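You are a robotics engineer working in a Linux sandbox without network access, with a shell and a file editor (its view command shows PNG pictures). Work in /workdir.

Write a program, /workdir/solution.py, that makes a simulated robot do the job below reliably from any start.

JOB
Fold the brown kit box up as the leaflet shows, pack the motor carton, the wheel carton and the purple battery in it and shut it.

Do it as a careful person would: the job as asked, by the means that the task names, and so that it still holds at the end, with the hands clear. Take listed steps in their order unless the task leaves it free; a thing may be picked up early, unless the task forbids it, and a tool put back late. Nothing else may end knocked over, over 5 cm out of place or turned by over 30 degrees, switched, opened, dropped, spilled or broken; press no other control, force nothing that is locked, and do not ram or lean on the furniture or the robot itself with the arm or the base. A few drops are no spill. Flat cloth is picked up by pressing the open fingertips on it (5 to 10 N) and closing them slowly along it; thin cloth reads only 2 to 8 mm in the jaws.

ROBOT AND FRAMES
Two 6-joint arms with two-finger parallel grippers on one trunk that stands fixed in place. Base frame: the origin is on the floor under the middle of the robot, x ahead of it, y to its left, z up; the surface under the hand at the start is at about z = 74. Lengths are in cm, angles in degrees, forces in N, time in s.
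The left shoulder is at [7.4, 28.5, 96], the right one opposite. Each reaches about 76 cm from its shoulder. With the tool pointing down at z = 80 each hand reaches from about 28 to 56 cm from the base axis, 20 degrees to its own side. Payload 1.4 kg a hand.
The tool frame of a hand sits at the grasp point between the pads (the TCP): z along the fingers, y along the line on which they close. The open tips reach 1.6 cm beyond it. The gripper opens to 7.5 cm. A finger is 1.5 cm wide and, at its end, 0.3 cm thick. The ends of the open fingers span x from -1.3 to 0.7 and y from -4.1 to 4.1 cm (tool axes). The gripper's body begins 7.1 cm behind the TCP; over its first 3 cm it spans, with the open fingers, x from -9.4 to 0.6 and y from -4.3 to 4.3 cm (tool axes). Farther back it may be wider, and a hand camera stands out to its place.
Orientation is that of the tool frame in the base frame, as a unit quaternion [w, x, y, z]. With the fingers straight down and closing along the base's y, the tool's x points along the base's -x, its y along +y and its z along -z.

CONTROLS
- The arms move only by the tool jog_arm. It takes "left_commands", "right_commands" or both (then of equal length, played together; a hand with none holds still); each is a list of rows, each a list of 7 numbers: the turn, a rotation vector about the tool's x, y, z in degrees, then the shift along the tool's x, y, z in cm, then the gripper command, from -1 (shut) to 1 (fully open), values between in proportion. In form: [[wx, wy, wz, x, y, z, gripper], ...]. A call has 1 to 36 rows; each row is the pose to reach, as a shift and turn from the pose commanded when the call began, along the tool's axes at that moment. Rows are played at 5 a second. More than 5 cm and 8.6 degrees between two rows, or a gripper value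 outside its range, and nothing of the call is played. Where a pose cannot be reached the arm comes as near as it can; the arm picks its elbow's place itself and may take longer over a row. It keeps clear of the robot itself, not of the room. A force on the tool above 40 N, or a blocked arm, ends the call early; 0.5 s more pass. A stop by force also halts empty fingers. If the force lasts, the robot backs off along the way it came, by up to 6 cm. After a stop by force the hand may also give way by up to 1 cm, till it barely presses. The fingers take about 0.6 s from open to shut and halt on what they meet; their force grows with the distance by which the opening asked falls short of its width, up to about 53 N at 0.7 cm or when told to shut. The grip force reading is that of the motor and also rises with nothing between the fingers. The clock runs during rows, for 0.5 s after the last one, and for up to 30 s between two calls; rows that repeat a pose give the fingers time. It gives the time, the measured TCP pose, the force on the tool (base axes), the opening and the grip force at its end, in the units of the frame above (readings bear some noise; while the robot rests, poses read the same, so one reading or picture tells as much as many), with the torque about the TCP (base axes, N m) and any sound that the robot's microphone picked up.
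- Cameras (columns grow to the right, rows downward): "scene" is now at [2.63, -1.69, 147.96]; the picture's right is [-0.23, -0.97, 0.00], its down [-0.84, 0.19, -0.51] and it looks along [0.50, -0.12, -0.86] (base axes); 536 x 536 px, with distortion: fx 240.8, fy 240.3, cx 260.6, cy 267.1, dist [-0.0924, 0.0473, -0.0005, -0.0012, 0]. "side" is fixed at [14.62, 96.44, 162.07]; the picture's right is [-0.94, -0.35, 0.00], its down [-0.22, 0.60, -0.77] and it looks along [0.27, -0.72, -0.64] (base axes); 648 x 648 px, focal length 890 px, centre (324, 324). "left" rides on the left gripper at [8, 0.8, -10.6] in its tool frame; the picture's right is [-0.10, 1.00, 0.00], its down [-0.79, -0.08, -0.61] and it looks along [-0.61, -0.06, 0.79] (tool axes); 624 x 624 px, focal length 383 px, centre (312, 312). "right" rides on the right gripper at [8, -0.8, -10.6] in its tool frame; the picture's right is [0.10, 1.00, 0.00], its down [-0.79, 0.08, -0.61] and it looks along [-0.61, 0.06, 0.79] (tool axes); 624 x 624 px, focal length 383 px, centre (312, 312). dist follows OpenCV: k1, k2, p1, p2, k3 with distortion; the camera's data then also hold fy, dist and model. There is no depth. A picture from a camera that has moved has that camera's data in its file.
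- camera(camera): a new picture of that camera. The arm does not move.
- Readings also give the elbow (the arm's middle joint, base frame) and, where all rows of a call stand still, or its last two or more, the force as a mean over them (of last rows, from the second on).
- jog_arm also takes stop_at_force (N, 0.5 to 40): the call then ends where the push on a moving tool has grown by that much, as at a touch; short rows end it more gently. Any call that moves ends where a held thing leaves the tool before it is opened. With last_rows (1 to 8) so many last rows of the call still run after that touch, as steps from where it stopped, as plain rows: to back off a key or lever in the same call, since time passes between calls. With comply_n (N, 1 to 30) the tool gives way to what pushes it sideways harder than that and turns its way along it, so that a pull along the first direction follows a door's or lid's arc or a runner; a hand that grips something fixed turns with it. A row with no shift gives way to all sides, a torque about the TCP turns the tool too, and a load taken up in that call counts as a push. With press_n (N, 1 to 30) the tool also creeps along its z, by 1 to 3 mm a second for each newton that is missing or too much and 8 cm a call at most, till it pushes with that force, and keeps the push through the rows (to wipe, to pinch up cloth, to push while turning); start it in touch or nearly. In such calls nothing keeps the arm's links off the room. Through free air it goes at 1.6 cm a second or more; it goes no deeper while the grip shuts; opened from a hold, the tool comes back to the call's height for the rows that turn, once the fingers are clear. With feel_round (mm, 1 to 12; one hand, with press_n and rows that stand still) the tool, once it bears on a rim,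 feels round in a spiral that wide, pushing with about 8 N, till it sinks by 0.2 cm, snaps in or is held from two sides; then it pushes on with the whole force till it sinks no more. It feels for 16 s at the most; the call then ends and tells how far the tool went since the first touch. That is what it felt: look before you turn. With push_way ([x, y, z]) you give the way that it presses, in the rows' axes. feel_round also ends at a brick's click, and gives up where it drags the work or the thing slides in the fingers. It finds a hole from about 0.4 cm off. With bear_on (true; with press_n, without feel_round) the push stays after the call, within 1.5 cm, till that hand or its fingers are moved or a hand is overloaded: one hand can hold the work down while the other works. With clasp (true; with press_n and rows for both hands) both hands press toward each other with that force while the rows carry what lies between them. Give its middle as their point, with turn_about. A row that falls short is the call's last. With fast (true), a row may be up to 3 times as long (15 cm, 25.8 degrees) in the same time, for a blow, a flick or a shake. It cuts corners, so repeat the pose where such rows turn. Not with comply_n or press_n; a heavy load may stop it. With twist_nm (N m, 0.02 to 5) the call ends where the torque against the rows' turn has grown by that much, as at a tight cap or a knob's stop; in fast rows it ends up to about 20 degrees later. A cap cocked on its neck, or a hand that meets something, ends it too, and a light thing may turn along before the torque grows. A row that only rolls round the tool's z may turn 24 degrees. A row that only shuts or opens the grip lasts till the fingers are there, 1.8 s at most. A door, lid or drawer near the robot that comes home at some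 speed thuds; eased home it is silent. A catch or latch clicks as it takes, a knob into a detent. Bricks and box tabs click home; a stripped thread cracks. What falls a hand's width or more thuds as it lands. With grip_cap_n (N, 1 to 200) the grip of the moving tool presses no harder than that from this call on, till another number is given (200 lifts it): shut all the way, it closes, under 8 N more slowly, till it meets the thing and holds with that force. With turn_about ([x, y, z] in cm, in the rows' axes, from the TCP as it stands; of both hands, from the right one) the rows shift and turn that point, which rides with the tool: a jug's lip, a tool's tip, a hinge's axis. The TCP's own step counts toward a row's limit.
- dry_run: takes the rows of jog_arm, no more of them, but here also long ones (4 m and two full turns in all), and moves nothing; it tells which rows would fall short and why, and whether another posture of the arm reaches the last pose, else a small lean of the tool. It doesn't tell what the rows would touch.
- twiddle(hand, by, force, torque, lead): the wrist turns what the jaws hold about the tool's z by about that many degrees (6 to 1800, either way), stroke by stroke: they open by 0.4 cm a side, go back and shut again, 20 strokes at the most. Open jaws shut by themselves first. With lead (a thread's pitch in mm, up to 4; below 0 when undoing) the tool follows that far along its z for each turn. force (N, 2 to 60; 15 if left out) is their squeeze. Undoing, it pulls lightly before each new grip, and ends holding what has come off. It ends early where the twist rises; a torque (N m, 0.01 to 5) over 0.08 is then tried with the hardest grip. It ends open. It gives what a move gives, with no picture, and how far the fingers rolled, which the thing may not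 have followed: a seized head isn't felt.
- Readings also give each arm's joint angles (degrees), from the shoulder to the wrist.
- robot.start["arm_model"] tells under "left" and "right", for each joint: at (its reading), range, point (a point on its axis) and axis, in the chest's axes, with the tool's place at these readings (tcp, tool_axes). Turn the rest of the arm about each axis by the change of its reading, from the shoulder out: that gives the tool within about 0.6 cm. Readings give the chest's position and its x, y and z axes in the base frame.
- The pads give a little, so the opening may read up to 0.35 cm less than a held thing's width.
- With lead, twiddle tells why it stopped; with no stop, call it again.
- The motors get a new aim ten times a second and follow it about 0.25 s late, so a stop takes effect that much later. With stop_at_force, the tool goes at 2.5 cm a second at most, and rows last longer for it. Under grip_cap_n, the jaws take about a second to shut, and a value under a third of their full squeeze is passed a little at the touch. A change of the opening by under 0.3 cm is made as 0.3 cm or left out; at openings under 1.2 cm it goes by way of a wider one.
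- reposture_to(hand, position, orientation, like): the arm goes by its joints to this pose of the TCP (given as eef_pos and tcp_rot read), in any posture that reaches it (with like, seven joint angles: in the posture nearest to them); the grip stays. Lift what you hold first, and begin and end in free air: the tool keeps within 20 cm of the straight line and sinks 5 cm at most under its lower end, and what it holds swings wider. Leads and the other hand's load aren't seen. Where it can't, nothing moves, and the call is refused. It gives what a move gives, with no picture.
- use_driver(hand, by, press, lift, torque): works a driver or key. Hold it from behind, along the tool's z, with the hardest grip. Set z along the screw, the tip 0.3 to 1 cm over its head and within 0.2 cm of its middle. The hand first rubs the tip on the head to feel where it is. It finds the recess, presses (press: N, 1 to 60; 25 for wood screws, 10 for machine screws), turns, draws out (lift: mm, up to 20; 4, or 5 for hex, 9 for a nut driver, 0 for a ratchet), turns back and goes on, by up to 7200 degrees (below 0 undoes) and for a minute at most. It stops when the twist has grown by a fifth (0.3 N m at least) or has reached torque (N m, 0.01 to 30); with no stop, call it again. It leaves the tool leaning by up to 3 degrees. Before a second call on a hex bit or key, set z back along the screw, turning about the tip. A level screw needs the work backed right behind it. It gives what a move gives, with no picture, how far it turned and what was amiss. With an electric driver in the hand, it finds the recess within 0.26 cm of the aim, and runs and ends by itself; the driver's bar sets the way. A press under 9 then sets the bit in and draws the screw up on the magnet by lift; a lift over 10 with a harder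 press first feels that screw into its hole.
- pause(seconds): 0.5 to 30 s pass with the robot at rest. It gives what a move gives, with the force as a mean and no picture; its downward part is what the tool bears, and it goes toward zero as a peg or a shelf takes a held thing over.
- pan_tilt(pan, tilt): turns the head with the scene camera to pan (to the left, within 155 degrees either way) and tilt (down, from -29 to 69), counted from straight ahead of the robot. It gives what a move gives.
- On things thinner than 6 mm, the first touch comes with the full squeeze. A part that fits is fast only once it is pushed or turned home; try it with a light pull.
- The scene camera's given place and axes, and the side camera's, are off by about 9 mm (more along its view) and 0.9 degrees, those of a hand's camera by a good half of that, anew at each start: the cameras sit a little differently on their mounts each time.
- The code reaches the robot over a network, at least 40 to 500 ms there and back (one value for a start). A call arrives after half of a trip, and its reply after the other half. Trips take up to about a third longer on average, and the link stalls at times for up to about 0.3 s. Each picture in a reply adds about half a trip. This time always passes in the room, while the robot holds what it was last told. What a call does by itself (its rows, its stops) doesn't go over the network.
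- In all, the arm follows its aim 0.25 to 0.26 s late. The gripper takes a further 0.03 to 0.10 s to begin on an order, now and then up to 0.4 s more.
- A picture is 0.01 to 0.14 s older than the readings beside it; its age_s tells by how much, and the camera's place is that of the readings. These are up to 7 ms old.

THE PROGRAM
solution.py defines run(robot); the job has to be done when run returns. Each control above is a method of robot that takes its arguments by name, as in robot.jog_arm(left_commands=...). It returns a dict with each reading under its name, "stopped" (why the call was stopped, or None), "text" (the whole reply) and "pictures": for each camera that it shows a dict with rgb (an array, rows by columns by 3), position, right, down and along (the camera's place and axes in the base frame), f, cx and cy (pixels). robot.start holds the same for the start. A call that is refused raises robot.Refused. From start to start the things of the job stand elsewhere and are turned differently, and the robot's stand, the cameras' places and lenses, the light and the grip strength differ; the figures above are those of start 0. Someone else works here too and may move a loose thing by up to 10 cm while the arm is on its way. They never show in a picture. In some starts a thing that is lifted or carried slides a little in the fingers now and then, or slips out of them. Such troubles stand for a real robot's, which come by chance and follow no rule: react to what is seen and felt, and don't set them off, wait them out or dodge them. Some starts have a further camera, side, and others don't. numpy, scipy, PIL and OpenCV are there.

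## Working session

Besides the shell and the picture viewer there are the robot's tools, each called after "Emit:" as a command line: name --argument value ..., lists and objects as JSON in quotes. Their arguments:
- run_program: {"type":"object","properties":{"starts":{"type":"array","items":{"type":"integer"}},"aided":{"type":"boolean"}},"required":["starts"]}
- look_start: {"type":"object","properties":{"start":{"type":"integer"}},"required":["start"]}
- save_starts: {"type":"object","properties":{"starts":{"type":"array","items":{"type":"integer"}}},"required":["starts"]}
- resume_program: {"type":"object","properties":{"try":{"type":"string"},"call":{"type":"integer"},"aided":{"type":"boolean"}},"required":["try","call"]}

Start 0 reads:
clock: 0.0
left_eef_pos: [27.17, 2.44, 97.42]
left_tcp_rot: [0.006, 0.007, 1.0, -0.002]
left_force: [0.2, -0.4, 0.6]
left_moment: [-0.03, -0.01, -0.03]
left_finger_gap: 7.5
left_gripper_force: 0.0
left_joint angles: [47.3, 22.7, 0.0, 78.5, 78.2, 90.3, 46.6]
left_elbow: [14.3, 21.01, 120.36]
right_eef_pos: [31.22, -24.07, 95.03]
right_tcp_rot: [-0.001, -0.003, 1.0, 0.005]
right_force: [-0.5, -0.2, -0.5]
right_moment: [-0.02, 0.0, 0.0]
right_finger_gap: 7.5
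right_gripper_force: 0.2
right_joint angles: [11.1, 6.9, 0.0, 104.0, 69.0, 89.4, 10.7]
right_elbow: [11.1, -29.0, 122.2]
chest position: [0.01, -0.02, 96.0]
chest axes: [[1.0, 0.0, 0.0], [0.0, 1.0, 0.0], [0.0, 0.0, 1.0]]
head pan, tilt: [-13.1, 59.1]
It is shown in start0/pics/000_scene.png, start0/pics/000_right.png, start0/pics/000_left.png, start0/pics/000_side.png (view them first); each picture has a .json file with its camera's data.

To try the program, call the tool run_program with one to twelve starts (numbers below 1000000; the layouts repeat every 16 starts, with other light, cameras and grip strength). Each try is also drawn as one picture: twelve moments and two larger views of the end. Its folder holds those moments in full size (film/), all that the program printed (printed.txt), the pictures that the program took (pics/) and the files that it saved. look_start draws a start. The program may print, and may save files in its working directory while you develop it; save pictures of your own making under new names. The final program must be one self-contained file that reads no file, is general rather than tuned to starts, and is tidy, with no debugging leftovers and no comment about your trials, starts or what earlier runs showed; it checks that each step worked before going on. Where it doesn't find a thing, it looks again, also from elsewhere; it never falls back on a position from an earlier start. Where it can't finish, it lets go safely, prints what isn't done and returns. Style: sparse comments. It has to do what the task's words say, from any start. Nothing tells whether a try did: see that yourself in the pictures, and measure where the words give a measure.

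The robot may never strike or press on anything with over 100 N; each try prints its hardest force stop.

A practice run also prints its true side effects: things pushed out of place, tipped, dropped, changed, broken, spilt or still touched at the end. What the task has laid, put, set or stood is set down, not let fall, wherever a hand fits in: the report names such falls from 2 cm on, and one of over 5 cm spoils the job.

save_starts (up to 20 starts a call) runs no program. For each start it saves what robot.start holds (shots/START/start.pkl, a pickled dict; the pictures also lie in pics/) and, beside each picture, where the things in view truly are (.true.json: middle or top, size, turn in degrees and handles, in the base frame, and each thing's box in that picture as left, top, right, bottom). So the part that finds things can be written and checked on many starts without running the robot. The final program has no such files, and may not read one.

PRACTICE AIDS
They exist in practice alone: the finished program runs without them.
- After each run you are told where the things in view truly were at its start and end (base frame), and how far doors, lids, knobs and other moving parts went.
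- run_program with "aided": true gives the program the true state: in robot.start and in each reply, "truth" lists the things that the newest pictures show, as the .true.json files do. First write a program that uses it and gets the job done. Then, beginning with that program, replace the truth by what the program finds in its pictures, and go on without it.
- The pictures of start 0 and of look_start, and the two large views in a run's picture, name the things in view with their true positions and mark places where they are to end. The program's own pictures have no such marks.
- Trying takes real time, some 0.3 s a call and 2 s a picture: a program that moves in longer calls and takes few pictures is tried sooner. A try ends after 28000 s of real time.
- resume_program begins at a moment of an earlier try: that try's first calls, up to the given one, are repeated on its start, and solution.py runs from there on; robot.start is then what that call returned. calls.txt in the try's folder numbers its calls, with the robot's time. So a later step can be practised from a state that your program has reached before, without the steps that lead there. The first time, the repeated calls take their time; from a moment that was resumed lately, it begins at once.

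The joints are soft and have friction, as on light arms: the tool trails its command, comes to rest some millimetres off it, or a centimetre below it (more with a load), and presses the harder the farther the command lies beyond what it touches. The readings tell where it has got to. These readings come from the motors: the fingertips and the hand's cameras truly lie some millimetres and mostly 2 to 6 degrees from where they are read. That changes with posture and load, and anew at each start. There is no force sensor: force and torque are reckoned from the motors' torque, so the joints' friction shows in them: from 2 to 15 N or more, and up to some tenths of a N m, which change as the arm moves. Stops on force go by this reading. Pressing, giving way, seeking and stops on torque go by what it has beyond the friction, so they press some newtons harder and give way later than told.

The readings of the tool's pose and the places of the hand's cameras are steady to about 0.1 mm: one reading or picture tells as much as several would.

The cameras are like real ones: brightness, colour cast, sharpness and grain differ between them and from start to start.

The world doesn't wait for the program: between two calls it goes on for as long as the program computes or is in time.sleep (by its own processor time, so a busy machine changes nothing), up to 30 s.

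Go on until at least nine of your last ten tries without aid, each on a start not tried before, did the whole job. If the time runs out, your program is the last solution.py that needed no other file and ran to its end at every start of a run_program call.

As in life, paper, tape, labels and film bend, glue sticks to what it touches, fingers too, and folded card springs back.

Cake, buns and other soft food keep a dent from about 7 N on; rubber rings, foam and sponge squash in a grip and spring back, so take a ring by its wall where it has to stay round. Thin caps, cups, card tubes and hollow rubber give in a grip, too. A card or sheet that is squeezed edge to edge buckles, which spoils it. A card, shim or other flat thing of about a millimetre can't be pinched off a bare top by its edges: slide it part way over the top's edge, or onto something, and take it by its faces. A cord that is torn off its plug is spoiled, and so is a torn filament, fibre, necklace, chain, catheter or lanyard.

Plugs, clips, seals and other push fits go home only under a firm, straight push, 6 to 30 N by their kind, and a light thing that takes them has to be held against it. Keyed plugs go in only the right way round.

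```bash
cd /workdir; ls -laR . | head -50; cat start0/pics/*.json; nproc; free -g; python3 --version
```

```text
.:
total 16
drwxr-xr-x  4 agent agent 4096 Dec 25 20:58 .
drwxr-xr-x 22 root  root  4096 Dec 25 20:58 ..
drwxr-xr-x  2 agent agent 4096 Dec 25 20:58 pics
drwxr-xr-x  3 agent agent 4096 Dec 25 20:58 start0

./pics:
total 8
drwxr-xr-x 2 agent agent 4096 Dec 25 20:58 .
drwxr-xr-x 4 agent agent 4096 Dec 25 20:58 ..

./start0:
total 12
drwxr-xr-x 3 agent agent 4096 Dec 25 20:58 .
drwxr-xr-x 4 agent agent 4096 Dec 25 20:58 ..
drwxr-xr-x 2 agent agent 4096 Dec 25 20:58 pics

./start0/pics:
total 1872
drwxr-xr-x 2 agent agent   4096 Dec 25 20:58 .
drwxr-xr-x 3 agent agent   4096 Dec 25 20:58 ..
-rw-r--r-- 1 agent agent    195 Jan  1  1970 000_left.json
-rw-r--r-- 1 agent agent 495681 Jan  1  1970 000_left.png
-rw-r--r-- 1 agent agent    197 Jan  1  1970 000_right.json
-rw-r--r-- 1 agent agent 452415 Jan  1  1970 000_right.png
-rw-r--r-- 1 agent agent    274 Jan  1  1970 000_scene.json
-rw-r--r-- 1 agent agent 352539 Jan  1  1970 000_scene.png
-rw-r--r-- 1 agent agent    196 Jan  1  1970 000_side.json
-rw-r--r-- 1 agent agent 580093 Jan  1  1970 000_side.png
{"position": [19.18, 3.4, 107.97], "right": [0.1123, 0.9937, -0.0034], "down": [0.7783, -0.0859, 0.6219], "along": [0.6177, -0.0725, -0.783], "f": 382.7, "cx": 312.0, "cy": 312.0, "age_s": 0.051}{"position": [23.28, -24.98, 105.73], "right": [-0.1026, 0.9947, 0.0088], "down": [0.7868, 0.0758, 0.6125], "along": [0.6085, 0.0698, -0.7904], "f": 382.7, "cx": 312.0, "cy": 312.0, "age_s": 0.023}{"position": [2.63, -1.69, 147.96], "right": [-0.2267, -0.974, 0.0], "down": [-0.8357, 0.1946, -0.5135], "along": [0.5001, -0.1164, -0.8581], "f": 240.8, "cx": 260.6, "cy": 267.1, "fy": 240.3, "dist": [-0.0924, 0.0473, -0.0005, -0.0012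, 0], "model": "radial", "age_s": 0.04}{"position": [14.62, 96.44, 162.07], "right": [-0.9364, -0.351, 0.0], "down": [-0.2233, 0.5957, -0.7715], "along": [0.2708, -0.7224, -0.6362], "f": 890.2, "cx": 324.0, "cy": 324.0, "age_s": 0.109}2
               total        used        free      shared  buff/cache   available
Mem:               3           0           3           0           0           3
Swap:              0           0           0
Python 3.13.15
```

View /workdir/start0/pics/000_scene.png

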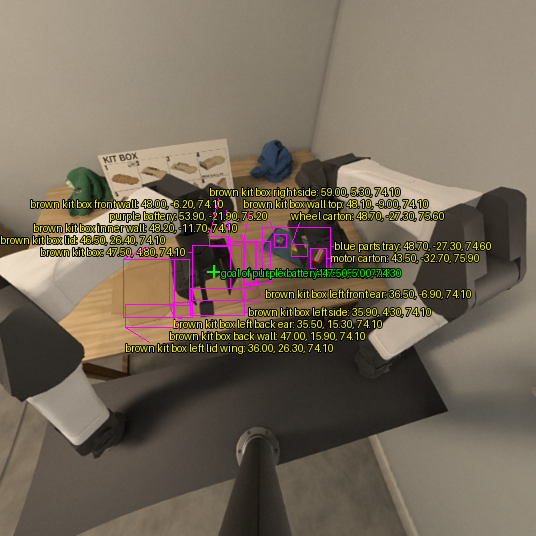

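View /workdir/start0/pics/000_right.png

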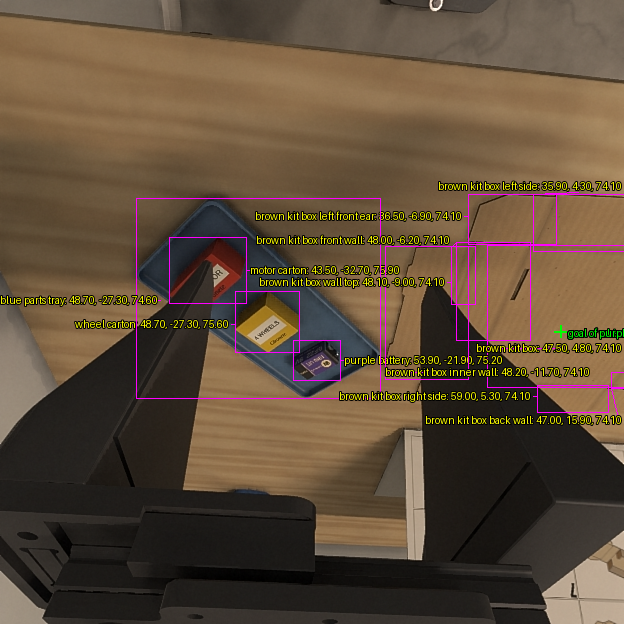

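View /workdir/start0/pics/000_left.png

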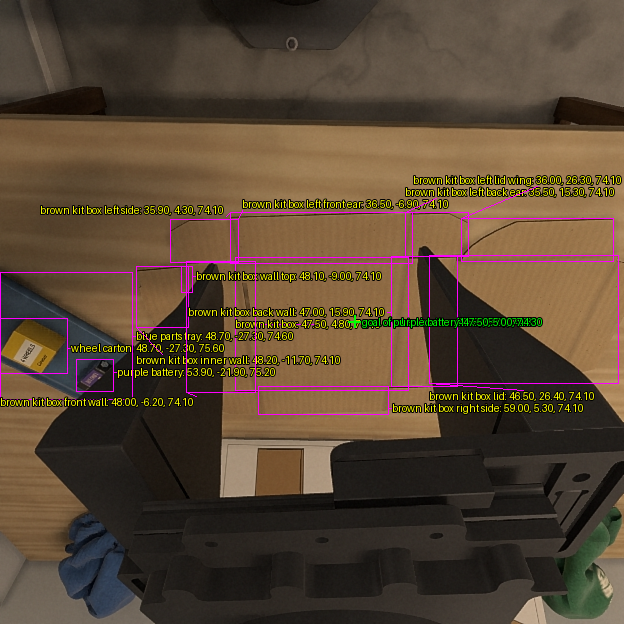

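View /workdir/start0/pics/000_side.png

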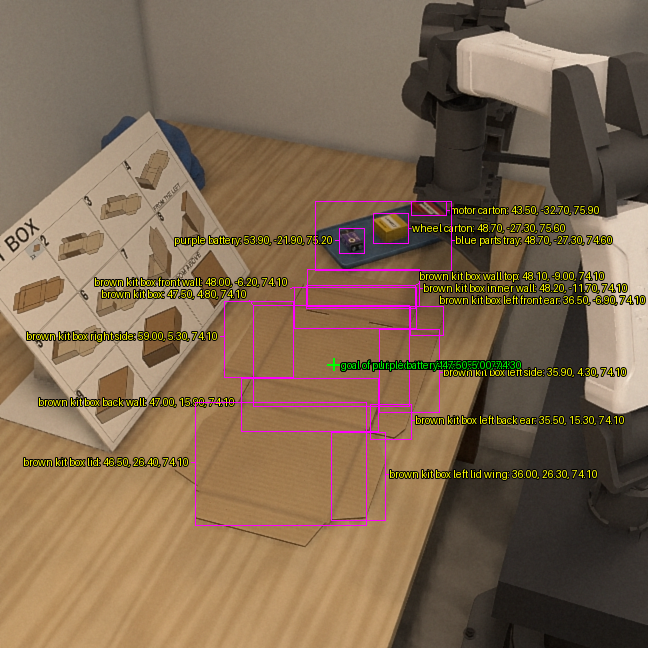

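Emit:
save_starts --starts '[0,1,2,3,4,5,6,7,8,9,10,11,12,13,14,15]'

```text
shots/0: start.pkl, pics/000_scene.true.json, pics/000_right.true.json, pics/000_left.true.json, pics/000_side.true.json
shots/1: start.pkl, pics/000_scene.true.json, pics/000_right.true.json, pics/000_left.true.json, pics/000_side.true.json
shots/2: start.pkl, pics/000_scene.true.json, pics/000_right.true.json, pics/000_left.true.json, pics/000_side.true.json
shots/3: start.pkl, pics/000_scene.true.json, pics/000_right.true.json, pics/000_left.true.json, pics/000_side.true.json
shots/4: start.pkl, pics/000_scene.true.json, pics/000_right.true.json, pics/000_left.true.json, pics/000_side.true.json
shots/5: start.pkl, pics/000_scene.true.json, pics/000_right.true.json, pics/000_left.true.json, pics/000_side.true.json
shots/6: start.pkl, pics/000_scene.true.json, pics/000_right.true.json, pics/000_left.true.json, pics/000_side.true.json
shots/7: start.pkl, pics/000_scene.true.json, pics/000_right.true.json, pics/000_left.true.json, pics/000_side.true.json
shots/8: start.pkl, pics/000_scene.true.json, pics/000_right.true.json, pics/000_left.true.json, pics/000_side.true.json
shots/9: start.pkl, pics/000_scene.true.json, pics/000_right.true.json, pics/000_left.true.json, pics/000_side.true.json
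shots/10: start.pkl, pics/000_scene.true.json, pics/000_right.true.json, pics/000_left.true.json, pics/000_side.true.json
shots/11: start.pkl, pics/000_scene.true.json, pics/000_right.true.json, pics/000_left.true.json, pics/000_side.true.json
shots/12: start.pkl, pics/000_scene.true.json, pics/000_right.true.json, pics/000_left.true.json, pics/000_side.true.json
shots/13: start.pkl, pics/000_scene.true.json, pics/000_right.true.json, pics/000_left.true.json, pics/000_side.true.json
shots/14: start.pkl, pics/000_scene.true.json, pics/000_right.true.json, pics/000_left.true.json, pics/000_side.true.json
shots/15: start.pkl, pics/000_scene.true.json, pics/000_right.true.json, pics/000_left.true.json, pics/000_side.true.json
```

```bash
cd /workdir; ls -R shots/0; for c in scene right left side; do echo $c; cat shots/0/pics/000_$c.true.json; echo; done; python3 -c "
import pickle
d=pickle.load(open('shots/0/start.pkl','rb'))
for k,v in d.items():
    if k!='pictures': print(k, v)
for k,v in d['pictures'].items():
    print(k, {a:(b if a!='rgb' else b.shape) for a,b in v.items()})
"; pip list 2>/dev/null
```

```text
shots/0:
pics
start.pkl

shots/0/pics:
000_left.json
000_left.png
000_left.true.json
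000_right.json
000_right.png
000_right.true.json
000_scene.json
000_scene.png
000_scene.true.json
000_side.json
000_side.png
000_side.true.json
scene
{"time_s": 0.0, "things": [{"name": "brown kit box", "centre": [47.5, 4.8, 74.1], "size": [18.3, 17.3, 0.3], "yaw": 3.0, "tilt": 0, "foot_top_z": [74.0, 74.3], "box": [192, 245, 241, 300]}, {"name": "motor carton", "centre": [43.5, -32.7, 75.9], "size": [6.2, 3.2, 3.0], "yaw": 139.0, "tilt": 0, "foot_top_z": [74.4, 77.4], "box": [310, 248, 326, 268]}, {"name": "brown kit box inside", "top": [47.5, 5.0, 74.3], "size": [15.6, 13.6], "yaw": 3.0}, {"name": "wheel carton", "centre": [48.7, -27.3, 75.6], "size": [4.4, 4.4, 2.4], "yaw": 139.0, "tilt": 0, "foot_top_z": [74.4, 76.8], "box": [291, 244, 307, 256]}, {"name": "purple battery", "centre": [53.9, -21.9, 75.2], "size": [4.8, 2.6, 1.7], "yaw": 134.0, "tilt": 0, "foot_top_z": [74.4, 76.1], "box": [274, 234, 286, 247]}, {"name": "brown kit box left side", "centre": [35.9, 4.3, 74.1], "moves": "turns", "axis": [-0.05, 1.0, 0.0], "pivot": [38.3, 4.4, 74.1], "now": 0.0, "shut_open": [90.0, 0.0], "box": [190, 288, 244, 315]}, {"name": "brown kit box left front ear", "centre": [36.5, -6.9, 74.1], "handles": [[37.5, -9.2, 74.1]], "moves": "turns", "axis": [-1.0, -0.05, 0.0], "pivot": [36.3, -4.0, 74.1], "now": -0.0, "shut_open": [90.0, 0.0], "box": [241, 285, 261, 301]}, {"name": "brown kit box left back ear", "centre": [35.5, 15.3, 74.1], "handles": [[36.3, 17.4, 74.1]], "moves": "turns", "axis": [1.0, 0.05, 0.0], "pivot": [35.5, 12.6, 74.1], "now": 0.0, "shut_open": [90.0, 0.0], "box": [173, 302, 192, 317]}, {"name": "blue parts tray", "centre": [48.7, -27.3, 74.6], "size": [11.5, 24.0, 1.2], "yaw": 137.0, "tilt": 0, "foot_top_z": [74.0, 75.2], "box": [262, 227, 330, 277]}, {"name":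 "brown kit box inner wall", "centre": [48.2, -11.7, 74.1], "handles": [[48.3, -13.2, 74.1]], "moves": "turns", "axis": [-1.0, -0.05, 0.0], "pivot": [48.1, -9.3, 74.1], "now": 0.0, "shut_open": [90.0, 0.0], "box": [244, 241, 270, 283]}, {"name": "brown kit box wall top", "centre": [48.1, -9.0, 74.1], "moves": "turns", "axis": [-1.0, -0.05, 0.0], "pivot": [48.1, -8.6, 74.1], "now": -0.0, "shut_open": [90.0, 0.0], "box": [243, 242, 256, 284]}, {"name": "brown kit box front wall", "centre": [48.0, -6.2, 74.1], "moves": "turns", "axis": [-1.0, -0.05, 0.0], "pivot": [47.9, -3.8, 74.1], "now": -0.0, "shut_open": [90.0, 0.0], "box": [230, 241, 255, 288]}, {"name": "brown kit box back wall", "centre": [47.0, 15.9, 74.1], "moves": "turns", "axis": [1.0, 0.05, 0.0], "pivot": [47.1, 13.5, 74.1], "now": -0.0, "shut_open": [90.0, 0.0], "box": [169, 259, 189, 305]}, {"name": "brown kit box left lid wing", "centre": [36.0, 26.3, 74.1], "handles": [[34.6, 27.3, 74.1]], "moves": "turns", "axis": [-0.05, 1.0, 0.0], "pivot": [37.8, 26.0, 74.1], "now": 0.0, "shut_open": [90.0, 0.0], "box": [125, 304, 173, 327]}, {"name": "brown kit box lid", "centre": [46.5, 26.4, 74.1], "moves": "turns", "axis": [1.0, 0.05, 0.0], "pivot": [46.9, 18.3, 74.1], "now": 0.0, "shut_open": [90.0, 0.0], "box": [123, 259, 174, 317]}, {"name": "brown kit box right side", "centre": [59.0, 5.3, 74.1], "moves": "turns", "axis": [0.05, -1.0, 0.0], "pivot": [56.6, 5.2, 74.1], "now": 0.0, "shut_open": [90.0, 0.0], "box": [209, 236, 228, 246]}]}
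right
{"time_s": 0.0, "things": [{"name": "brown kit box", "centre": [47.5, 4.8, 74.1], "size": [18.3, 17.3, 0.3], "yaw": 3.0, "tilt": 0, "foot_top_z": [74.0, 74.3], "box": [487, 245, 624, 387]}, {"name": "motor carton", "centre": [43.5, -32.7, 75.9], "size": [6.2, 3.2, 3.0], "yaw": 139.0, "tilt": 0, "foot_top_z": [74.4, 77.4], "box": [169, 237, 246, 303]}, {"name": "brown kit box inside", "top": [47.5, 5.0, 74.3], "size": [15.6, 13.6], "yaw": 3.0}, {"name": "wheel carton", "centre": [48.7, -27.3, 75.6], "size": [4.4, 4.4, 2.4], "yaw": 139.0, "tilt": 0, "foot_top_z": [74.4, 76.8], "box": [235, 291, 299, 352]}, {"name": "purple battery", "centre": [53.9, -21.9, 75.2], "size": [4.8, 2.6, 1.7], "yaw": 134.0, "tilt": 0, "foot_top_z": [74.4, 76.1], "box": [293, 340, 340, 380]}, {"name": "brown kit box left side", "centre": [35.9, 4.3, 74.1], "moves": "turns", "axis": [-0.05, 1.0, 0.0], "pivot": [38.3, 4.4, 74.1], "now": 0.0, "shut_open": [90.0, 0.0], "box": [533, 194, 624, 251]}, {"name": "brown kit box left front ear", "centre": [36.5, -6.9, 74.1], "handles": [[37.5, -9.2, 74.1]], "moves": "turns", "axis": [-1.0, -0.05, 0.0], "pivot": [36.3, -4.0, 74.1], "now": -0.0, "shut_open": [90.0, 0.0], "box": [468, 194, 556, 244]}, {"name": "brown kit box left back ear", "centre": [35.5, 15.3, 74.1], "handles": [[36.3, 17.4, 74.1]], "moves": "turns", "axis": [1.0, 0.05, 0.0], "pivot": [35.5, 12.6, 74.1], "now": 0.0, "shut_open": [90.0, 0.0]}, {"name": "blue parts tray", "centre": [48.7, -27.3, 74.6], "size": [11.5, 24.0, 1.2], "yaw": 137.0, "tilt": 0, "foot_top_z": [74.0, 75.2], "box": [136, 198, 380, 398]}, {"name": "brown kit box inner wall", "centre": [48.2, -11.7, 74.1], "handles": [[48.3, -13.2, 74.1]], "moves": "turns", "axis": [-1.0, -0.05, 0.0], "pivot": [48.1, -9.3, 74.1], "now":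 0.0, "shut_open": [90.0, 0.0], "box": [385, 246, 468, 379]}, {"name": "brown kit box wall top", "centre": [48.1, -9.0, 74.1], "moves": "turns", "axis": [-1.0, -0.05, 0.0], "pivot": [48.1, -8.6, 74.1], "now": -0.0, "shut_open": [90.0, 0.0], "box": [451, 246, 475, 304]}, {"name": "brown kit box front wall", "centre": [48.0, -6.2, 74.1], "moves": "turns", "axis": [-1.0, -0.05, 0.0], "pivot": [47.9, -3.8, 74.1], "now": -0.0, "shut_open": [90.0, 0.0], "box": [456, 242, 530, 340]}, {"name": "brown kit box back wall", "centre": [47.0, 15.9, 74.1], "moves": "turns", "axis": [1.0, 0.05, 0.0], "pivot": [47.1, 13.5, 74.1], "now": -0.0, "shut_open": [90.0, 0.0], "box": [611, 372, 624, 388]}, {"name": "brown kit box left lid wing", "centre": [36.0, 26.3, 74.1], "handles": [[34.6, 27.3, 74.1]], "moves": "turns", "axis": [-0.05, 1.0, 0.0], "pivot": [37.8, 26.0, 74.1], "now": 0.0, "shut_open": [90.0, 0.0]}, {"name": "brown kit box lid", "centre": [46.5, 26.4, 74.1], "moves": "turns", "axis": [1.0, 0.05, 0.0], "pivot": [46.9, 18.3, 74.1], "now": 0.0, "shut_open": [90.0, 0.0]}, {"name": "brown kit box right side", "centre": [59.0, 5.3, 74.1], "moves": "turns", "axis": [0.05, -1.0, 0.0], "pivot": [56.6, 5.2, 74.1], "now": 0.0, "shut_open": [90.0, 0.0], "box": [537, 385, 608, 412]}]}
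left
{"time_s": 0.0, "things": [{"name": "brown kit box", "centre": [47.5, 4.8, 74.1], "size": [18.3, 17.3, 0.3], "yaw": 3.0, "tilt": 0, "foot_top_z": [74.0, 74.3], "box": [235, 257, 408, 390]}, {"name": "motor carton", "centre": [43.5, -32.7, 75.9], "size": [6.2, 3.2, 3.0], "yaw": 139.0, "tilt": 0, "foot_top_z": [74.4, 77.4]}, {"name": "brown kit box inside", "top": [47.5, 5.0, 74.3], "size": [15.6, 13.6], "yaw": 3.0}, {"name": "wheel carton", "centre": [48.7, -27.3, 75.6], "size": [4.4, 4.4, 2.4], "yaw": 139.0, "tilt": 0, "foot_top_z": [74.4, 76.8], "box": [0, 318, 67, 373]}, {"name": "purple battery", "centre": [53.9, -21.9, 75.2], "size": [4.8, 2.6, 1.7], "yaw": 134.0, "tilt": 0, "foot_top_z": [74.4, 76.1], "box": [76, 359, 113, 391]}, {"name": "brown kit box left side", "centre": [35.9, 4.3, 74.1], "moves": "turns", "axis": [-0.05, 1.0, 0.0], "pivot": [38.3, 4.4, 74.1], "now": 0.0, "shut_open": [90.0, 0.0], "box": [230, 212, 412, 263]}, {"name": "brown kit box left front ear", "centre": [36.5, -6.9, 74.1], "handles": [[37.5, -9.2, 74.1]], "moves": "turns", "axis": [-1.0, -0.05, 0.0], "pivot": [36.3, -4.0, 74.1], "now": -0.0, "shut_open": [90.0, 0.0], "box": [170, 219, 238, 262]}, {"name": "brown kit box left back ear", "centre": [35.5, 15.3, 74.1], "handles": [[36.3, 17.4, 74.1]], "moves": "turns", "axis": [1.0, 0.05, 0.0], "pivot": [35.5, 12.6, 74.1], "now": 0.0, "shut_open": [90.0, 0.0], "box": [405, 212, 468, 256]}, {"name": "blue parts tray", "centre": [48.7, -27.3, 74.6], "size": [11.5, 24.0, 1.2], "yaw": 137.0, "tilt": 0, "foot_top_z": [74.0, 75.2], "box": [0, 272, 132, 399]}, {"name": "brown kit box inner wall", "centre": [48.2, -11.7, 74.1], "handles": [[48.3, -13.2, 74.1]], "moves": "turns", "axis": [-1.0, -0.05, 0.0], "pivot": [48.1, -9.3, 74.1], "now": 0.0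, "shut_open": [90.0, 0.0], "box": [136, 266, 188, 327]}, {"name": "brown kit box wall top", "centre": [48.1, -9.0, 74.1], "moves": "turns", "axis": [-1.0, -0.05, 0.0], "pivot": [48.1, -8.6, 74.1], "now": -0.0, "shut_open": [90.0, 0.0], "box": [181, 266, 192, 292]}, {"name": "brown kit box front wall", "centre": [48.0, -6.2, 74.1], "moves": "turns", "axis": [-1.0, -0.05, 0.0], "pivot": [47.9, -3.8, 74.1], "now": -0.0, "shut_open": [90.0, 0.0], "box": [186, 261, 255, 392]}, {"name": "brown kit box back wall", "centre": [47.0, 15.9, 74.1], "moves": "turns", "axis": [1.0, 0.05, 0.0], "pivot": [47.1, 13.5, 74.1], "now": -0.0, "shut_open": [90.0, 0.0], "box": [391, 256, 457, 386]}, {"name": "brown kit box left lid wing", "centre": [36.0, 26.3, 74.1], "handles": [[34.6, 27.3, 74.1]], "moves": "turns", "axis": [-0.05, 1.0, 0.0], "pivot": [37.8, 26.0, 74.1], "now": 0.0, "shut_open": [90.0, 0.0], "box": [461, 218, 613, 261]}, {"name": "brown kit box lid", "centre": [46.5, 26.4, 74.1], "moves": "turns", "axis": [1.0, 0.05, 0.0], "pivot": [46.9, 18.3, 74.1], "now": 0.0, "shut_open": [90.0, 0.0], "box": [429, 255, 618, 383]}, {"name": "brown kit box right side", "centre": [59.0, 5.3, 74.1], "moves": "turns", "axis": [0.05, -1.0, 0.0], "pivot": [56.6, 5.2, 74.1], "now": 0.0, "shut_open": [90.0, 0.0], "box": [258, 386, 388, 414]}]}
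side
{"time_s": 0.0, "things": [{"name": "brown kit box", "centre": [47.5, 4.8, 74.1], "size": [18.3, 17.3, 0.3], "yaw": 3.0, "tilt": 0, "foot_top_z": [74.0, 74.3], "box": [253, 305, 409, 406]}, {"name": "motor carton", "centre": [43.5, -32.7, 75.9], "size": [6.2, 3.2, 3.0], "yaw": 139.0, "tilt": 0, "foot_top_z": [74.4, 77.4], "box": [411, 201, 446, 215]}, {"name": "brown kit box inside", "top": [47.5, 5.0, 74.3], "size": [15.6, 13.6], "yaw": 3.0}, {"name": "wheel carton", "centre": [48.7, -27.3, 75.6], "size": [4.4, 4.4, 2.4], "yaw": 139.0, "tilt": 0, "foot_top_z": [74.4, 76.8], "box": [373, 213, 408, 243]}, {"name": "purple battery", "centre": [53.9, -21.9, 75.2], "size": [4.8, 2.6, 1.7], "yaw": 134.0, "tilt": 0, "foot_top_z": [74.4, 76.1], "box": [339, 228, 364, 253]}, {"name": "brown kit box left side", "centre": [35.9, 4.3, 74.1], "moves": "turns", "axis": [-0.05, 1.0, 0.0], "pivot": [38.3, 4.4, 74.1], "now": 0.0, "shut_open": [90.0, 0.0], "box": [379, 329, 439, 412]}, {"name": "brown kit box left front ear", "centre": [36.5, -6.9, 74.1], "handles": [[37.5, -9.2, 74.1]], "moves": "turns", "axis": [-1.0, -0.05, 0.0], "pivot": [36.3, -4.0, 74.1], "now": -0.0, "shut_open": [90.0, 0.0], "box": [410, 306, 443, 335]}, {"name": "brown kit box left back ear", "centre": [35.5, 15.3, 74.1], "handles": [[36.3, 17.4, 74.1]], "moves": "turns", "axis": [1.0, 0.05, 0.0], "pivot": [35.5, 12.6, 74.1], "now": 0.0, "shut_open": [90.0, 0.0], "box": [370, 404, 411, 439]}, {"name": "blue parts tray", "centre": [48.7, -27.3, 74.6], "size": [11.5, 24.0, 1.2], "yaw": 137.0, "tilt": 0, "foot_top_z": [74.0, 75.2], "box": [315, 201, 451, 270]}, {"name": "brown kit box inner wall", "centre": [48.2, -11.7, 74.1], "handles": [[48.3, -13.2, 74.1]], "moves": "turns", "axis": [-1.0, -0.05, 0.0], "pivot":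 [48.1, -9.3, 74.1], "now": 0.0, "shut_open": [90.0, 0.0], "box": [307, 269, 419, 306]}, {"name": "brown kit box wall top", "centre": [48.1, -9.0, 74.1], "moves": "turns", "axis": [-1.0, -0.05, 0.0], "pivot": [48.1, -8.6, 74.1], "now": -0.0, "shut_open": [90.0, 0.0], "box": [306, 285, 415, 308]}, {"name": "brown kit box front wall", "centre": [48.0, -6.2, 74.1], "moves": "turns", "axis": [-1.0, -0.05, 0.0], "pivot": [47.9, -3.8, 74.1], "now": -0.0, "shut_open": [90.0, 0.0], "box": [294, 287, 416, 328]}, {"name": "brown kit box back wall", "centre": [47.0, 15.9, 74.1], "moves": "turns", "axis": [1.0, 0.05, 0.0], "pivot": [47.1, 13.5, 74.1], "now": -0.0, "shut_open": [90.0, 0.0], "box": [241, 378, 378, 431]}, {"name": "brown kit box left lid wing", "centre": [36.0, 26.3, 74.1], "handles": [[34.6, 27.3, 74.1]], "moves": "turns", "axis": [-0.05, 1.0, 0.0], "pivot": [37.8, 26.0, 74.1], "now": 0.0, "shut_open": [90.0, 0.0], "box": [331, 432, 385, 520]}, {"name": "brown kit box lid", "centre": [46.5, 26.4, 74.1], "moves": "turns", "axis": [1.0, 0.05, 0.0], "pivot": [46.9, 18.3, 74.1], "now": 0.0, "shut_open": [90.0, 0.0], "box": [195, 402, 366, 525]}, {"name": "brown kit box right side", "centre": [59.0, 5.3, 74.1], "moves": "turns", "axis": [0.05, -1.0, 0.0], "pivot": [56.6, 5.2, 74.1], "now": 0.0, "shut_open": [90.0, 0.0], "box": [224, 301, 293, 377]}]}
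stopped None
text clock: 0.0
left_eef_pos: [27.17, 2.44, 97.42]
left_tcp_rot: [0.006, 0.007, 1.0, -0.002]
left_force: [0.2, -0.4, 0.6]
left_moment: [-0.03, -0.01, -0.03]
left_finger_gap: 7.5
left_gripper_force: 0.0
left_joint angles: [47.3, 22.7, 0.0, 78.5, 78.2, 90.3, 46.6]
left_elbow: [14.3, 21.01, 120.36]
right_eef_pos: [31.22, -24.07, 95.03]
right_tcp_rot: [-0.001, -0.003, 1.0, 0.005]
right_force: [-0.5, -0.2, -0.5]
right_moment: [-0.02, 0.0, 0.0]
right_finger_gap: 7.5
right_gripper_force: 0.2
right_joint angles: [11.1, 6.9, 0.0, 104.0, 69.0, 89.4, 10.7]
right_elbow: [11.1, -29.0, 122.2]
chest position: [0.01, -0.02, 96.0]
chest axes: [[1.0, 0.0, 0.0], [0.0, 1.0, 0.0], [0.0, 0.0, 1.0]]
head pan, tilt: [-13.1, 59.1]
clock 0.0
left_eef_pos [27.17, 2.44, 97.42]
left_tcp_rot [0.006, 0.007, 1.0, -0.002]
left_force [0.2, -0.4, 0.6]
left_moment [-0.03, -0.01, -0.03]
left_finger_gap 7.5
left_gripper_force 0.0
left_joint angles [47.3, 22.7, 0.0, 78.5, 78.2, 90.3, 46.6]
left_elbow [14.3, 21.01, 120.36]
right_eef_pos [31.22, -24.07, 95.03]
right_tcp_rot [-0.001, -0.003, 1.0, 0.005]
right_force [-0.5, -0.2, -0.5]
right_moment [-0.02, 0.0, 0.0]
right_finger_gap 7.5
right_gripper_force 0.2
right_joint angles [11.1, 6.9, 0.0, 104.0, 69.0, 89.4, 10.7]
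right_elbow [11.1, -29.0, 122.2]
chest position [0.01, -0.02, 96.0]
chest axes [[1.0, 0.0, 0.0], [0.0, 1.0, 0.0], [0.0, 0.0, 1.0]]
head pan, tilt [-13.1, 59.1]
arm_model {'left': {'at': [47.34, 22.68, 0.0, 78.47, 78.22, 90.34, 46.55], 'range': [[-148.0, 173.0], [-88.0, 118.0], [0.0, 0.0], [2.0, 175.0], [-88.0, 88.0], [2.0, 178.0], [-118.0, 118.0]], 'point': [[6.0, 30.0, -4.09], [7.35, 28.53, 0.0], [7.35, 28.53, 0.0], [14.25, 21.04, 24.36], [31.33, 2.51, 25.51], [34.06, -0.45, 18.15], [31.42, 2.44, 14.58]], 'axis': [[0.0, 0.0, -1.0], [0.7354, 0.6776, 0.0], [0.0, 0.0, 0.0], [0.7354, 0.6776, 0.0], [0.7354, 0.6776, 0.0], [0.6776, -0.7354, 0.0109], [-0.0117, 0.004, 0.9999]], 'slides': [False, False, False, False, False, False, False], 'tcp': [27.18, 2.44, 1.43], 'tool_axes': [[-0.9998, 0.0138, -0.0118], [0.0138, 0.9999, -0.0039], [0.0117, -0.004, -0.9999]]}, 'right': {'at': [11.07, 6.89, 0.0, 104.05, 69.02, 89.45, 10.72], 'range': [[-148.0, 173.0], [-88.0, 118.0], [0.0, 0.0], [2.0, 175.0], [-88.0, 88.0], [2.0, 178.0], [-118.0, 118.0]], 'point': [[6.0, -30.0, -4.09], [7.96, -29.61, 0.0], [7.96, -29.61, 0.0], [11.07, -29.01, 26.21], [35.63, -24.2, 23.06], [39.51, -23.45, 15.66], [35.63, -24.17, 12.13]], 'axis': [[0.0, 0.0, 1.0], [-0.1919, 0.9814, 0.0], [0.0, 0.0, 0.0], [-0.1919, 0.9814, 0.0], [-0.1919, 0.9814, 0.0], [-0.9814, -0.1919, -0.0008], [-0.001, 0.0096, -1.0]], 'slides': [False, False, False, False, False, False, False], 'tcp': [31.22, -24.07, -0.97], 'tool_axes': [[-1.0, -0.0061, 0.001], [-0.0061, 0.9999, 0.0096], [-0.001, 0.0096, -1.0]]}}
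scene {'position': array([  2.63,  -1.69, 147.96]), 'right': array([-0.2267, -0.974 ,  0.    ]), 'down': array([-0.8357,  0.1946, -0.5135]), 'along': array([ 0.5001, -0.1164, -0.8581]), 'f': 240.8, 'cx': 260.6, 'cy': 267.1, 'fy': 240.3, 'dist': array([-0.0924,  0.0473, -0.0005, -0.0012,  0.    ]), 'model': 'radial', 'age_s': 0.04, 'rgb': (536, 536, 3)}
right {'position': array([ 23.28, -24.98, 105.73]), 'right': array([-0.1026,  0.9947,  0.0088]), 'down': array([0.7868, 0.0758, 0.6125]), 'along': array([ 0.6085,  0.0698, -0.7904]), 'f': 382.7, 'cx': 312.0, 'cy': 312.0, 'age_s': 0.023, 'rgb': (624, 624, 3)}
left {'position': array([ 19.18,   3.4 , 107.97]), 'right': array([ 0.1123,  0.9937, -0.0034]), 'down': array([ 0.7783, -0.0859,  0.6219]), 'along': array([ 0.6177, -0.0725, -0.783 ]), 'f': 382.7, 'cx': 312.0, 'cy': 312.0, 'age_s': 0.051, 'rgb': (624, 624, 3)}
side {'position': array([ 14.62,  96.44, 162.07]), 'right': array([-0.9364, -0.351 ,  0.    ]), 'down': array([-0.2233,  0.5957, -0.7715]), 'along': array([ 0.2708, -0.7224, -0.6362]), 'f': 890.2, 'cx': 324.0, 'cy': 324.0, 'age_s': 0.109, 'rgb': (648, 648, 3)}
```

```bash
cd /workdir; mkdir -p tmp; python3 -c "
import pickle, json, numpy as np, cv2
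from PIL import Image
for s in range(16):
    d=pickle.load(open(f'shots/{s}/start.pkl','rb'))
    t=json.load(open(f'shots/{s}/pics/000_scene.true.json'))['things']
    T={x['name']:x for x in t}
    print(s, list(d['pictures']), d['left_eef_pos'], d['right_eef_pos'], d['chest position'], d['head pan, tilt'])
    for n in T:
        if 'moves' not in T[n]: print('    ',n, T[n].get('centre',T[n].get('top')), T[n]['size'], T[n]['yaw'])
    print('    ', [n[14:] for n in T if 'moves' in T[n]])
"
python3 -c "import scipy, cv2, numpy; print(scipy.__version__, cv2.__version__, numpy.__version__)"; python3 -c "import mujoco"; python3 -c "import matplotlib"; which gcc g++ cc
```

```text
0 ['scene', 'right', 'left', 'side'] [27.17, 2.44, 97.42] [31.22, -24.07, 95.03] [0.01, -0.02, 96.0] [-13.1, 59.1]
     brown kit box [47.5, 4.8, 74.1] [18.3, 17.3, 0.3] 3.0
     motor carton [43.5, -32.7, 75.9] [6.2, 3.2, 3.0] 139.0
     brown kit box inside [47.5, 5.0, 74.3] [15.6, 13.6] 3.0
     wheel carton [48.7, -27.3, 75.6] [4.4, 4.4, 2.4] 139.0
     purple battery [53.9, -21.9, 75.2] [4.8, 2.6, 1.7] 134.0
     blue parts tray [48.7, -27.3, 74.6] [11.5, 24.0, 1.2] 137.0
     ['left side', 'left front ear', 'left back ear', 'inner wall', 'wall top', 'front wall', 'back wall', 'left lid wing', 'lid', 'right side']
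1 ['scene', 'right', 'left', 'side'] [35.99, 16.11, 95.09] [30.65, -12.52, 95.16] [0.01, 0.01, 96.0] [9.6, 54.0]
     brown kit box [49.5, 17.7, 74.1] [18.3, 17.3, 0.3] 6.0
     motor carton [58.7, -11.8, 75.9] [6.2, 3.2, 3.0] -66.0
     brown kit box inside [49.5, 17.9, 74.3] [15.6, 13.6] 6.0
     wheel carton [51.8, -14.6, 75.6] [4.4, 4.4, 2.4] -66.0
     purple battery [44.9, -17.4, 75.2] [4.8, 2.6, 1.7] -71.0
     blue parts tray [51.8, -14.6, 74.6] [11.5, 24.0, 1.2] -68.0
     ['left side', 'left front ear', 'left back ear', 'front wall', 'back wall', 'wall top', 'inner wall', 'left lid wing', 'right side', 'lid']
2 ['scene', 'right', 'left', 'side'] [34.79, 18.74, 95.11] [31.39, -11.22, 95.11] [0.01, 0.01, 96.01] [-3.3, 59.5]
     brown kit box [49.2, 17.0, 74.1] [18.3, 17.3, 0.3] 1.0
     motor carton [49.7, -8.0, 75.9] [6.2, 3.2, 3.0] 0.0
     brown kit box inside [49.2, 17.2, 74.3] [15.6, 13.6] 1.0
     wheel carton [49.5, -15.5, 75.6] [4.4, 4.4, 2.4] 0.0
     purple battery [49.3, -23.0, 75.2] [4.8, 2.6, 1.7] -5.0
     blue parts tray [49.5, -15.5, 74.6] [11.5, 24.0, 1.2] -2.0
     ['left side', 'left back ear', 'left front ear', 'back wall', 'front wall', 'left lid wing', 'inner wall', 'wall top', 'lid', 'right side']
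3 ['scene', 'right', 'left', 'side'] [27.16, 2.7, 95.32] [30.39, -25.13, 95.08] [0.0, -0.01, 95.99] [-8.6, 64.8]
     brown kit box [38.3, 10.3, 74.1] [18.3, 17.3, 0.3] 4.0
     motor carton [39.7, -20.1, 75.9] [6.2, 3.2, 3.0] 8.0
     brown kit box inside [38.3, 10.5, 74.3] [15.6, 13.6] 4.0
     wheel carton [40.4, -27.6, 75.6] [4.4, 4.4, 2.4] 8.0
     purple battery [41.2, -35.0, 75.2] [4.8, 2.6, 1.7] 3.0
     blue parts tray [40.4, -27.6, 74.6] [11.5, 24.0, 1.2] 6.0
     ['left front ear', 'left side', 'front wall', 'wall top', 'inner wall', 'left back ear', 'back wall', 'right front ear', 'right side', 'left lid wing']
4 ['scene', 'right', 'left', 'side'] [30.9, 12.33, 95.1] [30.29, -13.57, 97.57] [-0.01, -0.01, 96.02] [2.1, 56.1]
     brown kit box [34.0, 10.4, 74.1] [18.3, 17.3, 0.3] -9.0
     motor carton [45.7, -20.4, 75.9] [6.2, 3.2, 3.0] -107.0
     brown kit box inside [34.0, 10.6, 74.3] [15.6, 13.6] -9.0
     wheel carton [38.6, -17.9, 75.6] [4.4, 4.4, 2.4] -107.0
     purple battery [31.5, -15.4, 75.2] [4.8, 2.6, 1.7] -112.0
     blue parts tray [38.6, -17.9, 74.6] [11.5, 24.0, 1.2] -109.0
     ['left side', 'back wall', 'left back ear', 'inner wall', 'front wall', 'right side', 'wall top', 'left front ear', 'right back ear', 'right front ear']
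5 ['scene', 'right', 'left', 'side'] [31.29, 11.28, 95.1] [35.1, -17.69, 95.13] [-0.0, -0.0, 96.0] [6.8, 55.6]
     brown kit box [51.5, 9.0, 74.1] [18.3, 17.3, 0.3] 26.0
     motor carton [52.6, -17.8, 75.9] [6.2, 3.2, 3.0] 80.0
     brown kit box inside [51.4, 9.2, 74.3] [15.6, 13.6] 26.0
     wheel carton [59.9, -19.4, 75.6] [4.4, 4.4, 2.4] 80.0
     purple battery [67.3, -21.0, 75.2] [4.8, 2.6, 1.7] 75.0
     blue parts tray [59.9, -19.4, 74.6] [11.5, 24.0, 1.2] 78.0
     ['left back ear', 'left side', 'left lid wing', 'left front ear', 'back wall', 'lid', 'inner wall', 'wall top', 'front wall', 'lid flap']
6 ['scene', 'right', 'left', 'side'] [31.16, 11.3, 95.15] [35.41, -17.17, 95.15] [-0.0, -0.01, 95.99] [0.0, 57.1]
     brown kit box [48.2, 13.8, 74.1] [18.3, 17.3, 0.3] 9.0
     motor carton [59.6, -24.6, 75.9] [6.2, 3.2, 3.0] -139.0
     brown kit box inside [48.1, 13.9, 74.3] [15.6, 13.6] 9.0
     wheel carton [55.0, -18.7, 75.6] [4.4, 4.4, 2.4] -139.0
     purple battery [50.3, -12.9, 75.2] [4.8, 2.6, 1.7] -144.0
     blue parts tray [55.0, -18.7, 74.6] [11.5, 24.0, 1.2] -141.0
     ['left side', 'left back ear', 'left front ear', 'back wall', 'front wall', 'inner wall', 'left lid wing', 'wall top', 'lid', 'right side']
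7 ['scene', 'right', 'left', 'side'] [26.98, 4.51, 97.33] [31.01, -31.13, 95.07] [-0.01, 0.0, 96.01] [-10.9, 62.5]
     brown kit box [40.4, 7.0, 74.1] [18.3, 17.3, 0.3] -10.0
     motor carton [48.2, -26.7, 75.9] [6.2, 3.2, 3.0] -36.0
     brown kit box inside [40.4, 7.2, 74.3] [15.6, 13.6] -10.0
     wheel carton [43.6, -32.7, 75.6] [4.4, 4.4, 2.4] -36.0
     purple battery [39.0, -38.6, 75.2] [4.8, 2.6, 1.7] -41.0
     blue parts tray [43.6, -32.7, 74.6] [11.5, 24.0, 1.2] -38.0
     ['left side', 'left front ear', 'front wall', 'left back ear', 'wall top', 'inner wall', 'back wall', 'right side', 'right front ear', 'left lid wing']
8 ['scene', 'right', 'left', 'side'] [32.69, 7.36, 95.16] [31.79, -23.24, 99.8] [0.02, -0.01, 95.99] [-9.5, 63.7]
     brown kit box [34.3, 9.9, 74.1] [18.3, 17.3, 0.3] 4.0
     motor carton [51.2, -14.2, 75.9] [6.2, 3.2, 3.0] -49.0
     brown kit box inside [34.3, 10.0, 74.3] [15.6, 13.6] 4.0
     wheel carton [45.4, -18.9, 75.6] [4.4, 4.4, 2.4] -49.0
     purple battery [39.5, -23.6, 75.2] [4.8, 2.6, 1.7] -54.0
     blue parts tray [45.4, -18.9, 74.6] [11.5, 24.0, 1.2] -51.0
     ['front wall', 'left side', 'back wall', 'wall top', 'right side', 'left front ear', 'inner wall', 'left back ear', 'right front ear', 'right back ear']
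9 ['scene', 'right', 'left', 'side'] [30.7, 12.45, 95.1] [35.59, -16.68, 95.07] [-0.0, -0.01, 96.0] [4.8, 66.8]
     brown kit box [32.0, 17.7, 74.1] [18.3, 17.3, 0.3] 15.0
     motor carton [36.7, -10.0, 75.9] [6.2, 3.2, 3.0] 21.0
     brown kit box inside [31.9, 17.9, 74.3] [15.6, 13.6] 15.0
     wheel carton [39.2, -17.1, 75.6] [4.4, 4.4, 2.4] 21.0
     purple battery [41.8, -24.1, 75.2] [4.8, 2.6, 1.7] 16.0
     blue parts tray [39.2, -17.1, 74.6] [11.5, 24.0, 1.2] 19.0
     ['front wall', 'wall top', 'left side', 'left front ear', 'inner wall', 'right side', 'right front ear', 'back wall', 'left back ear', 'right back ear']
10 ['scene', 'right', 'left', 'side'] [27.1, 3.37, 95.23] [31.52, -23.75, 95.09] [-0.01, -0.01, 95.99] [-6.5, 57.6]
     brown kit box [38.6, 7.5, 74.1] [18.3, 17.3, 0.3] -8.0
     motor carton [35.8, -18.6, 75.9] [6.2, 3.2, 3.0] -16.0
     brown kit box inside [38.7, 7.7, 74.3] [15.6, 13.6] -8.0
     wheel carton [33.5, -25.8, 75.6] [4.4, 4.4, 2.4] -16.0
     purple battery [31.2, -32.9, 75.2] [4.8, 2.6, 1.7] -21.0
     blue parts tray [33.5, -25.8, 74.6] [11.5, 24.0, 1.2] -18.0
     ['left front ear', 'left side', 'front wall', 'wall top', 'inner wall', 'left back ear', 'back wall', 'right front ear', 'right side', 'left lid wing']
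11 ['scene', 'right', 'left', 'side'] [27.09, 2.96, 98.84] [33.41, -20.76, 95.14] [-0.01, -0.0, 95.99] [-9.8, 62.9]
     brown kit box [38.7, 5.2, 74.1] [18.3, 17.3, 0.3] 9.0
     motor carton [48.6, -21.8, 75.9] [6.2, 3.2, 3.0] -85.0
     brown kit box inside [38.7, 5.4, 74.3] [15.6, 13.6] 9.0
     wheel carton [41.2, -22.2, 75.6] [4.4, 4.4, 2.4] -85.0
     purple battery [33.7, -22.6, 75.2] [4.8, 2.6, 1.7] -90.0
     blue parts tray [41.2, -22.2, 74.6] [11.5, 24.0, 1.2] -87.0
     ['inner wall', 'left side', 'left front ear', 'wall top', 'front wall', 'left back ear', 'back wall', 'right front ear', 'left lid wing', 'right side']
12 ['scene', 'right', 'left', 'side'] [26.73, 4.01, 99.54] [33.21, -21.26, 95.09] [-0.01, 0.01, 95.98] [-4.1, 65.4]
     brown kit box [35.8, 12.6, 74.1] [18.3, 17.3, 0.3] 23.0
     motor carton [41.6, -19.6, 75.9] [6.2, 3.2, 3.0] -9.0
     brown kit box inside [35.7, 12.8, 74.3] [15.6, 13.6] 23.0
     wheel carton [40.1, -26.9, 75.6] [4.4, 4.4, 2.4] -9.0
     purple battery [38.7, -34.3, 75.2] [4.8, 2.6, 1.7] -14.0
     blue parts tray [40.1, -26.9, 74.6] [11.5, 24.0, 1.2] -11.0
     ['left side', 'left front ear', 'front wall', 'wall top', 'left back ear', 'inner wall', 'back wall', 'right side', 'right front ear', 'left lid wing']
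13 ['scene', 'right', 'left', 'side'] [27.06, 3.67, 95.29] [29.7, -25.95, 97.82] [-0.01, 0.01, 96.01] [-16.0, 63.7]
     brown kit box [31.2, 11.1, 74.1] [18.3, 17.3, 0.3] 12.0
     motor carton [24.3, -20.2, 75.9] [6.2, 3.2, 3.0] 25.0
     brown kit box inside [31.2, 11.3, 74.3] [15.6, 13.6] 12.0
     wheel carton [27.2, -27.1, 75.6] [4.4, 4.4, 2.4] 25.0
     purple battery [30.2, -34.0, 75.2] [4.8, 2.6, 1.7] 20.0
     blue parts tray [27.2, -27.1, 74.6] [11.5, 24.0, 1.2] 23.0
     ['front wall', 'left front ear', 'left side', 'wall top', 'inner wall', 'right front ear', 'back wall', 'left back ear', 'right side', 'right back ear']
14 ['scene', 'right', 'left', 'side'] [25.77, 8.67, 98.95] [30.18, -13.89, 101.15] [0.01, -0.02, 96.0] [12.3, 58.8]
     brown kit box [49.5, 20.9, 74.1] [18.3, 17.3, 0.3] 25.0
     motor carton [43.9, -16.2, 75.9] [6.2, 3.2, 3.0] 103.0
     brown kit box inside [49.5, 21.1, 74.3] [15.6, 13.6] 25.0
     wheel carton [51.2, -14.7, 75.6] [4.4, 4.4, 2.4] 103.0
     purple battery [58.6, -13.3, 75.2] [4.8, 2.6, 1.7] 98.0
     blue parts tray [51.2, -14.7, 74.6] [11.5, 24.0, 1.2] 101.0
     ['left side', 'left front ear', 'left back ear', 'left lid wing', 'front wall', 'back wall', 'wall top', 'inner wall', 'lid']
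15 ['scene', 'right', 'left', 'side'] [26.71, 5.97, 98.32] [31.95, -23.06, 101.53] [0.01, 0.01, 95.99] [-10.8, 60.1]
     brown kit box [44.2, 9.1, 74.1] [18.3, 17.3, 0.3] 148.0
     motor carton [54.3, -29.5, 75.9] [6.2, 3.2, 3.0] -44.0
     brown kit box inside [44.1, 8.9, 74.3] [15.6, 13.6] 148.0
     wheel carton [48.9, -34.6, 75.6] [4.4, 4.4, 2.4] -44.0
     purple battery [43.5, -39.8, 75.2] [4.8, 2.6, 1.7] -49.0
     blue parts tray [48.9, -34.6, 74.6] [11.5, 24.0, 1.2] -46.0
     ['right back ear', 'right side', 'right lid wing', 'back wall', 'lid flap', 'lid', 'left lid wing', 'right front ear', 'left back ear', 'front wall']
1.16.1 4.12.0 2.3.5Traceback (most recent call last):
  File "<string>", line 1, in <module>
    import matplotlib
ModuleNotFoundError: No module named 'matplotlib'
which: no gcc in (/usr/local/sbin:/usr/local/bin:/usr/sbin:/usr/bin:/sbin:/bin)
which: no g++ in (/usr/local/sbin:/usr/local/bin:/usr/sbin:/usr/bin:/sbin:/bin)
which: no cc in (/usr/local/sbin:/usr/local/bin:/usr/sbin:/usr/bin:/sbin:/bin)
```

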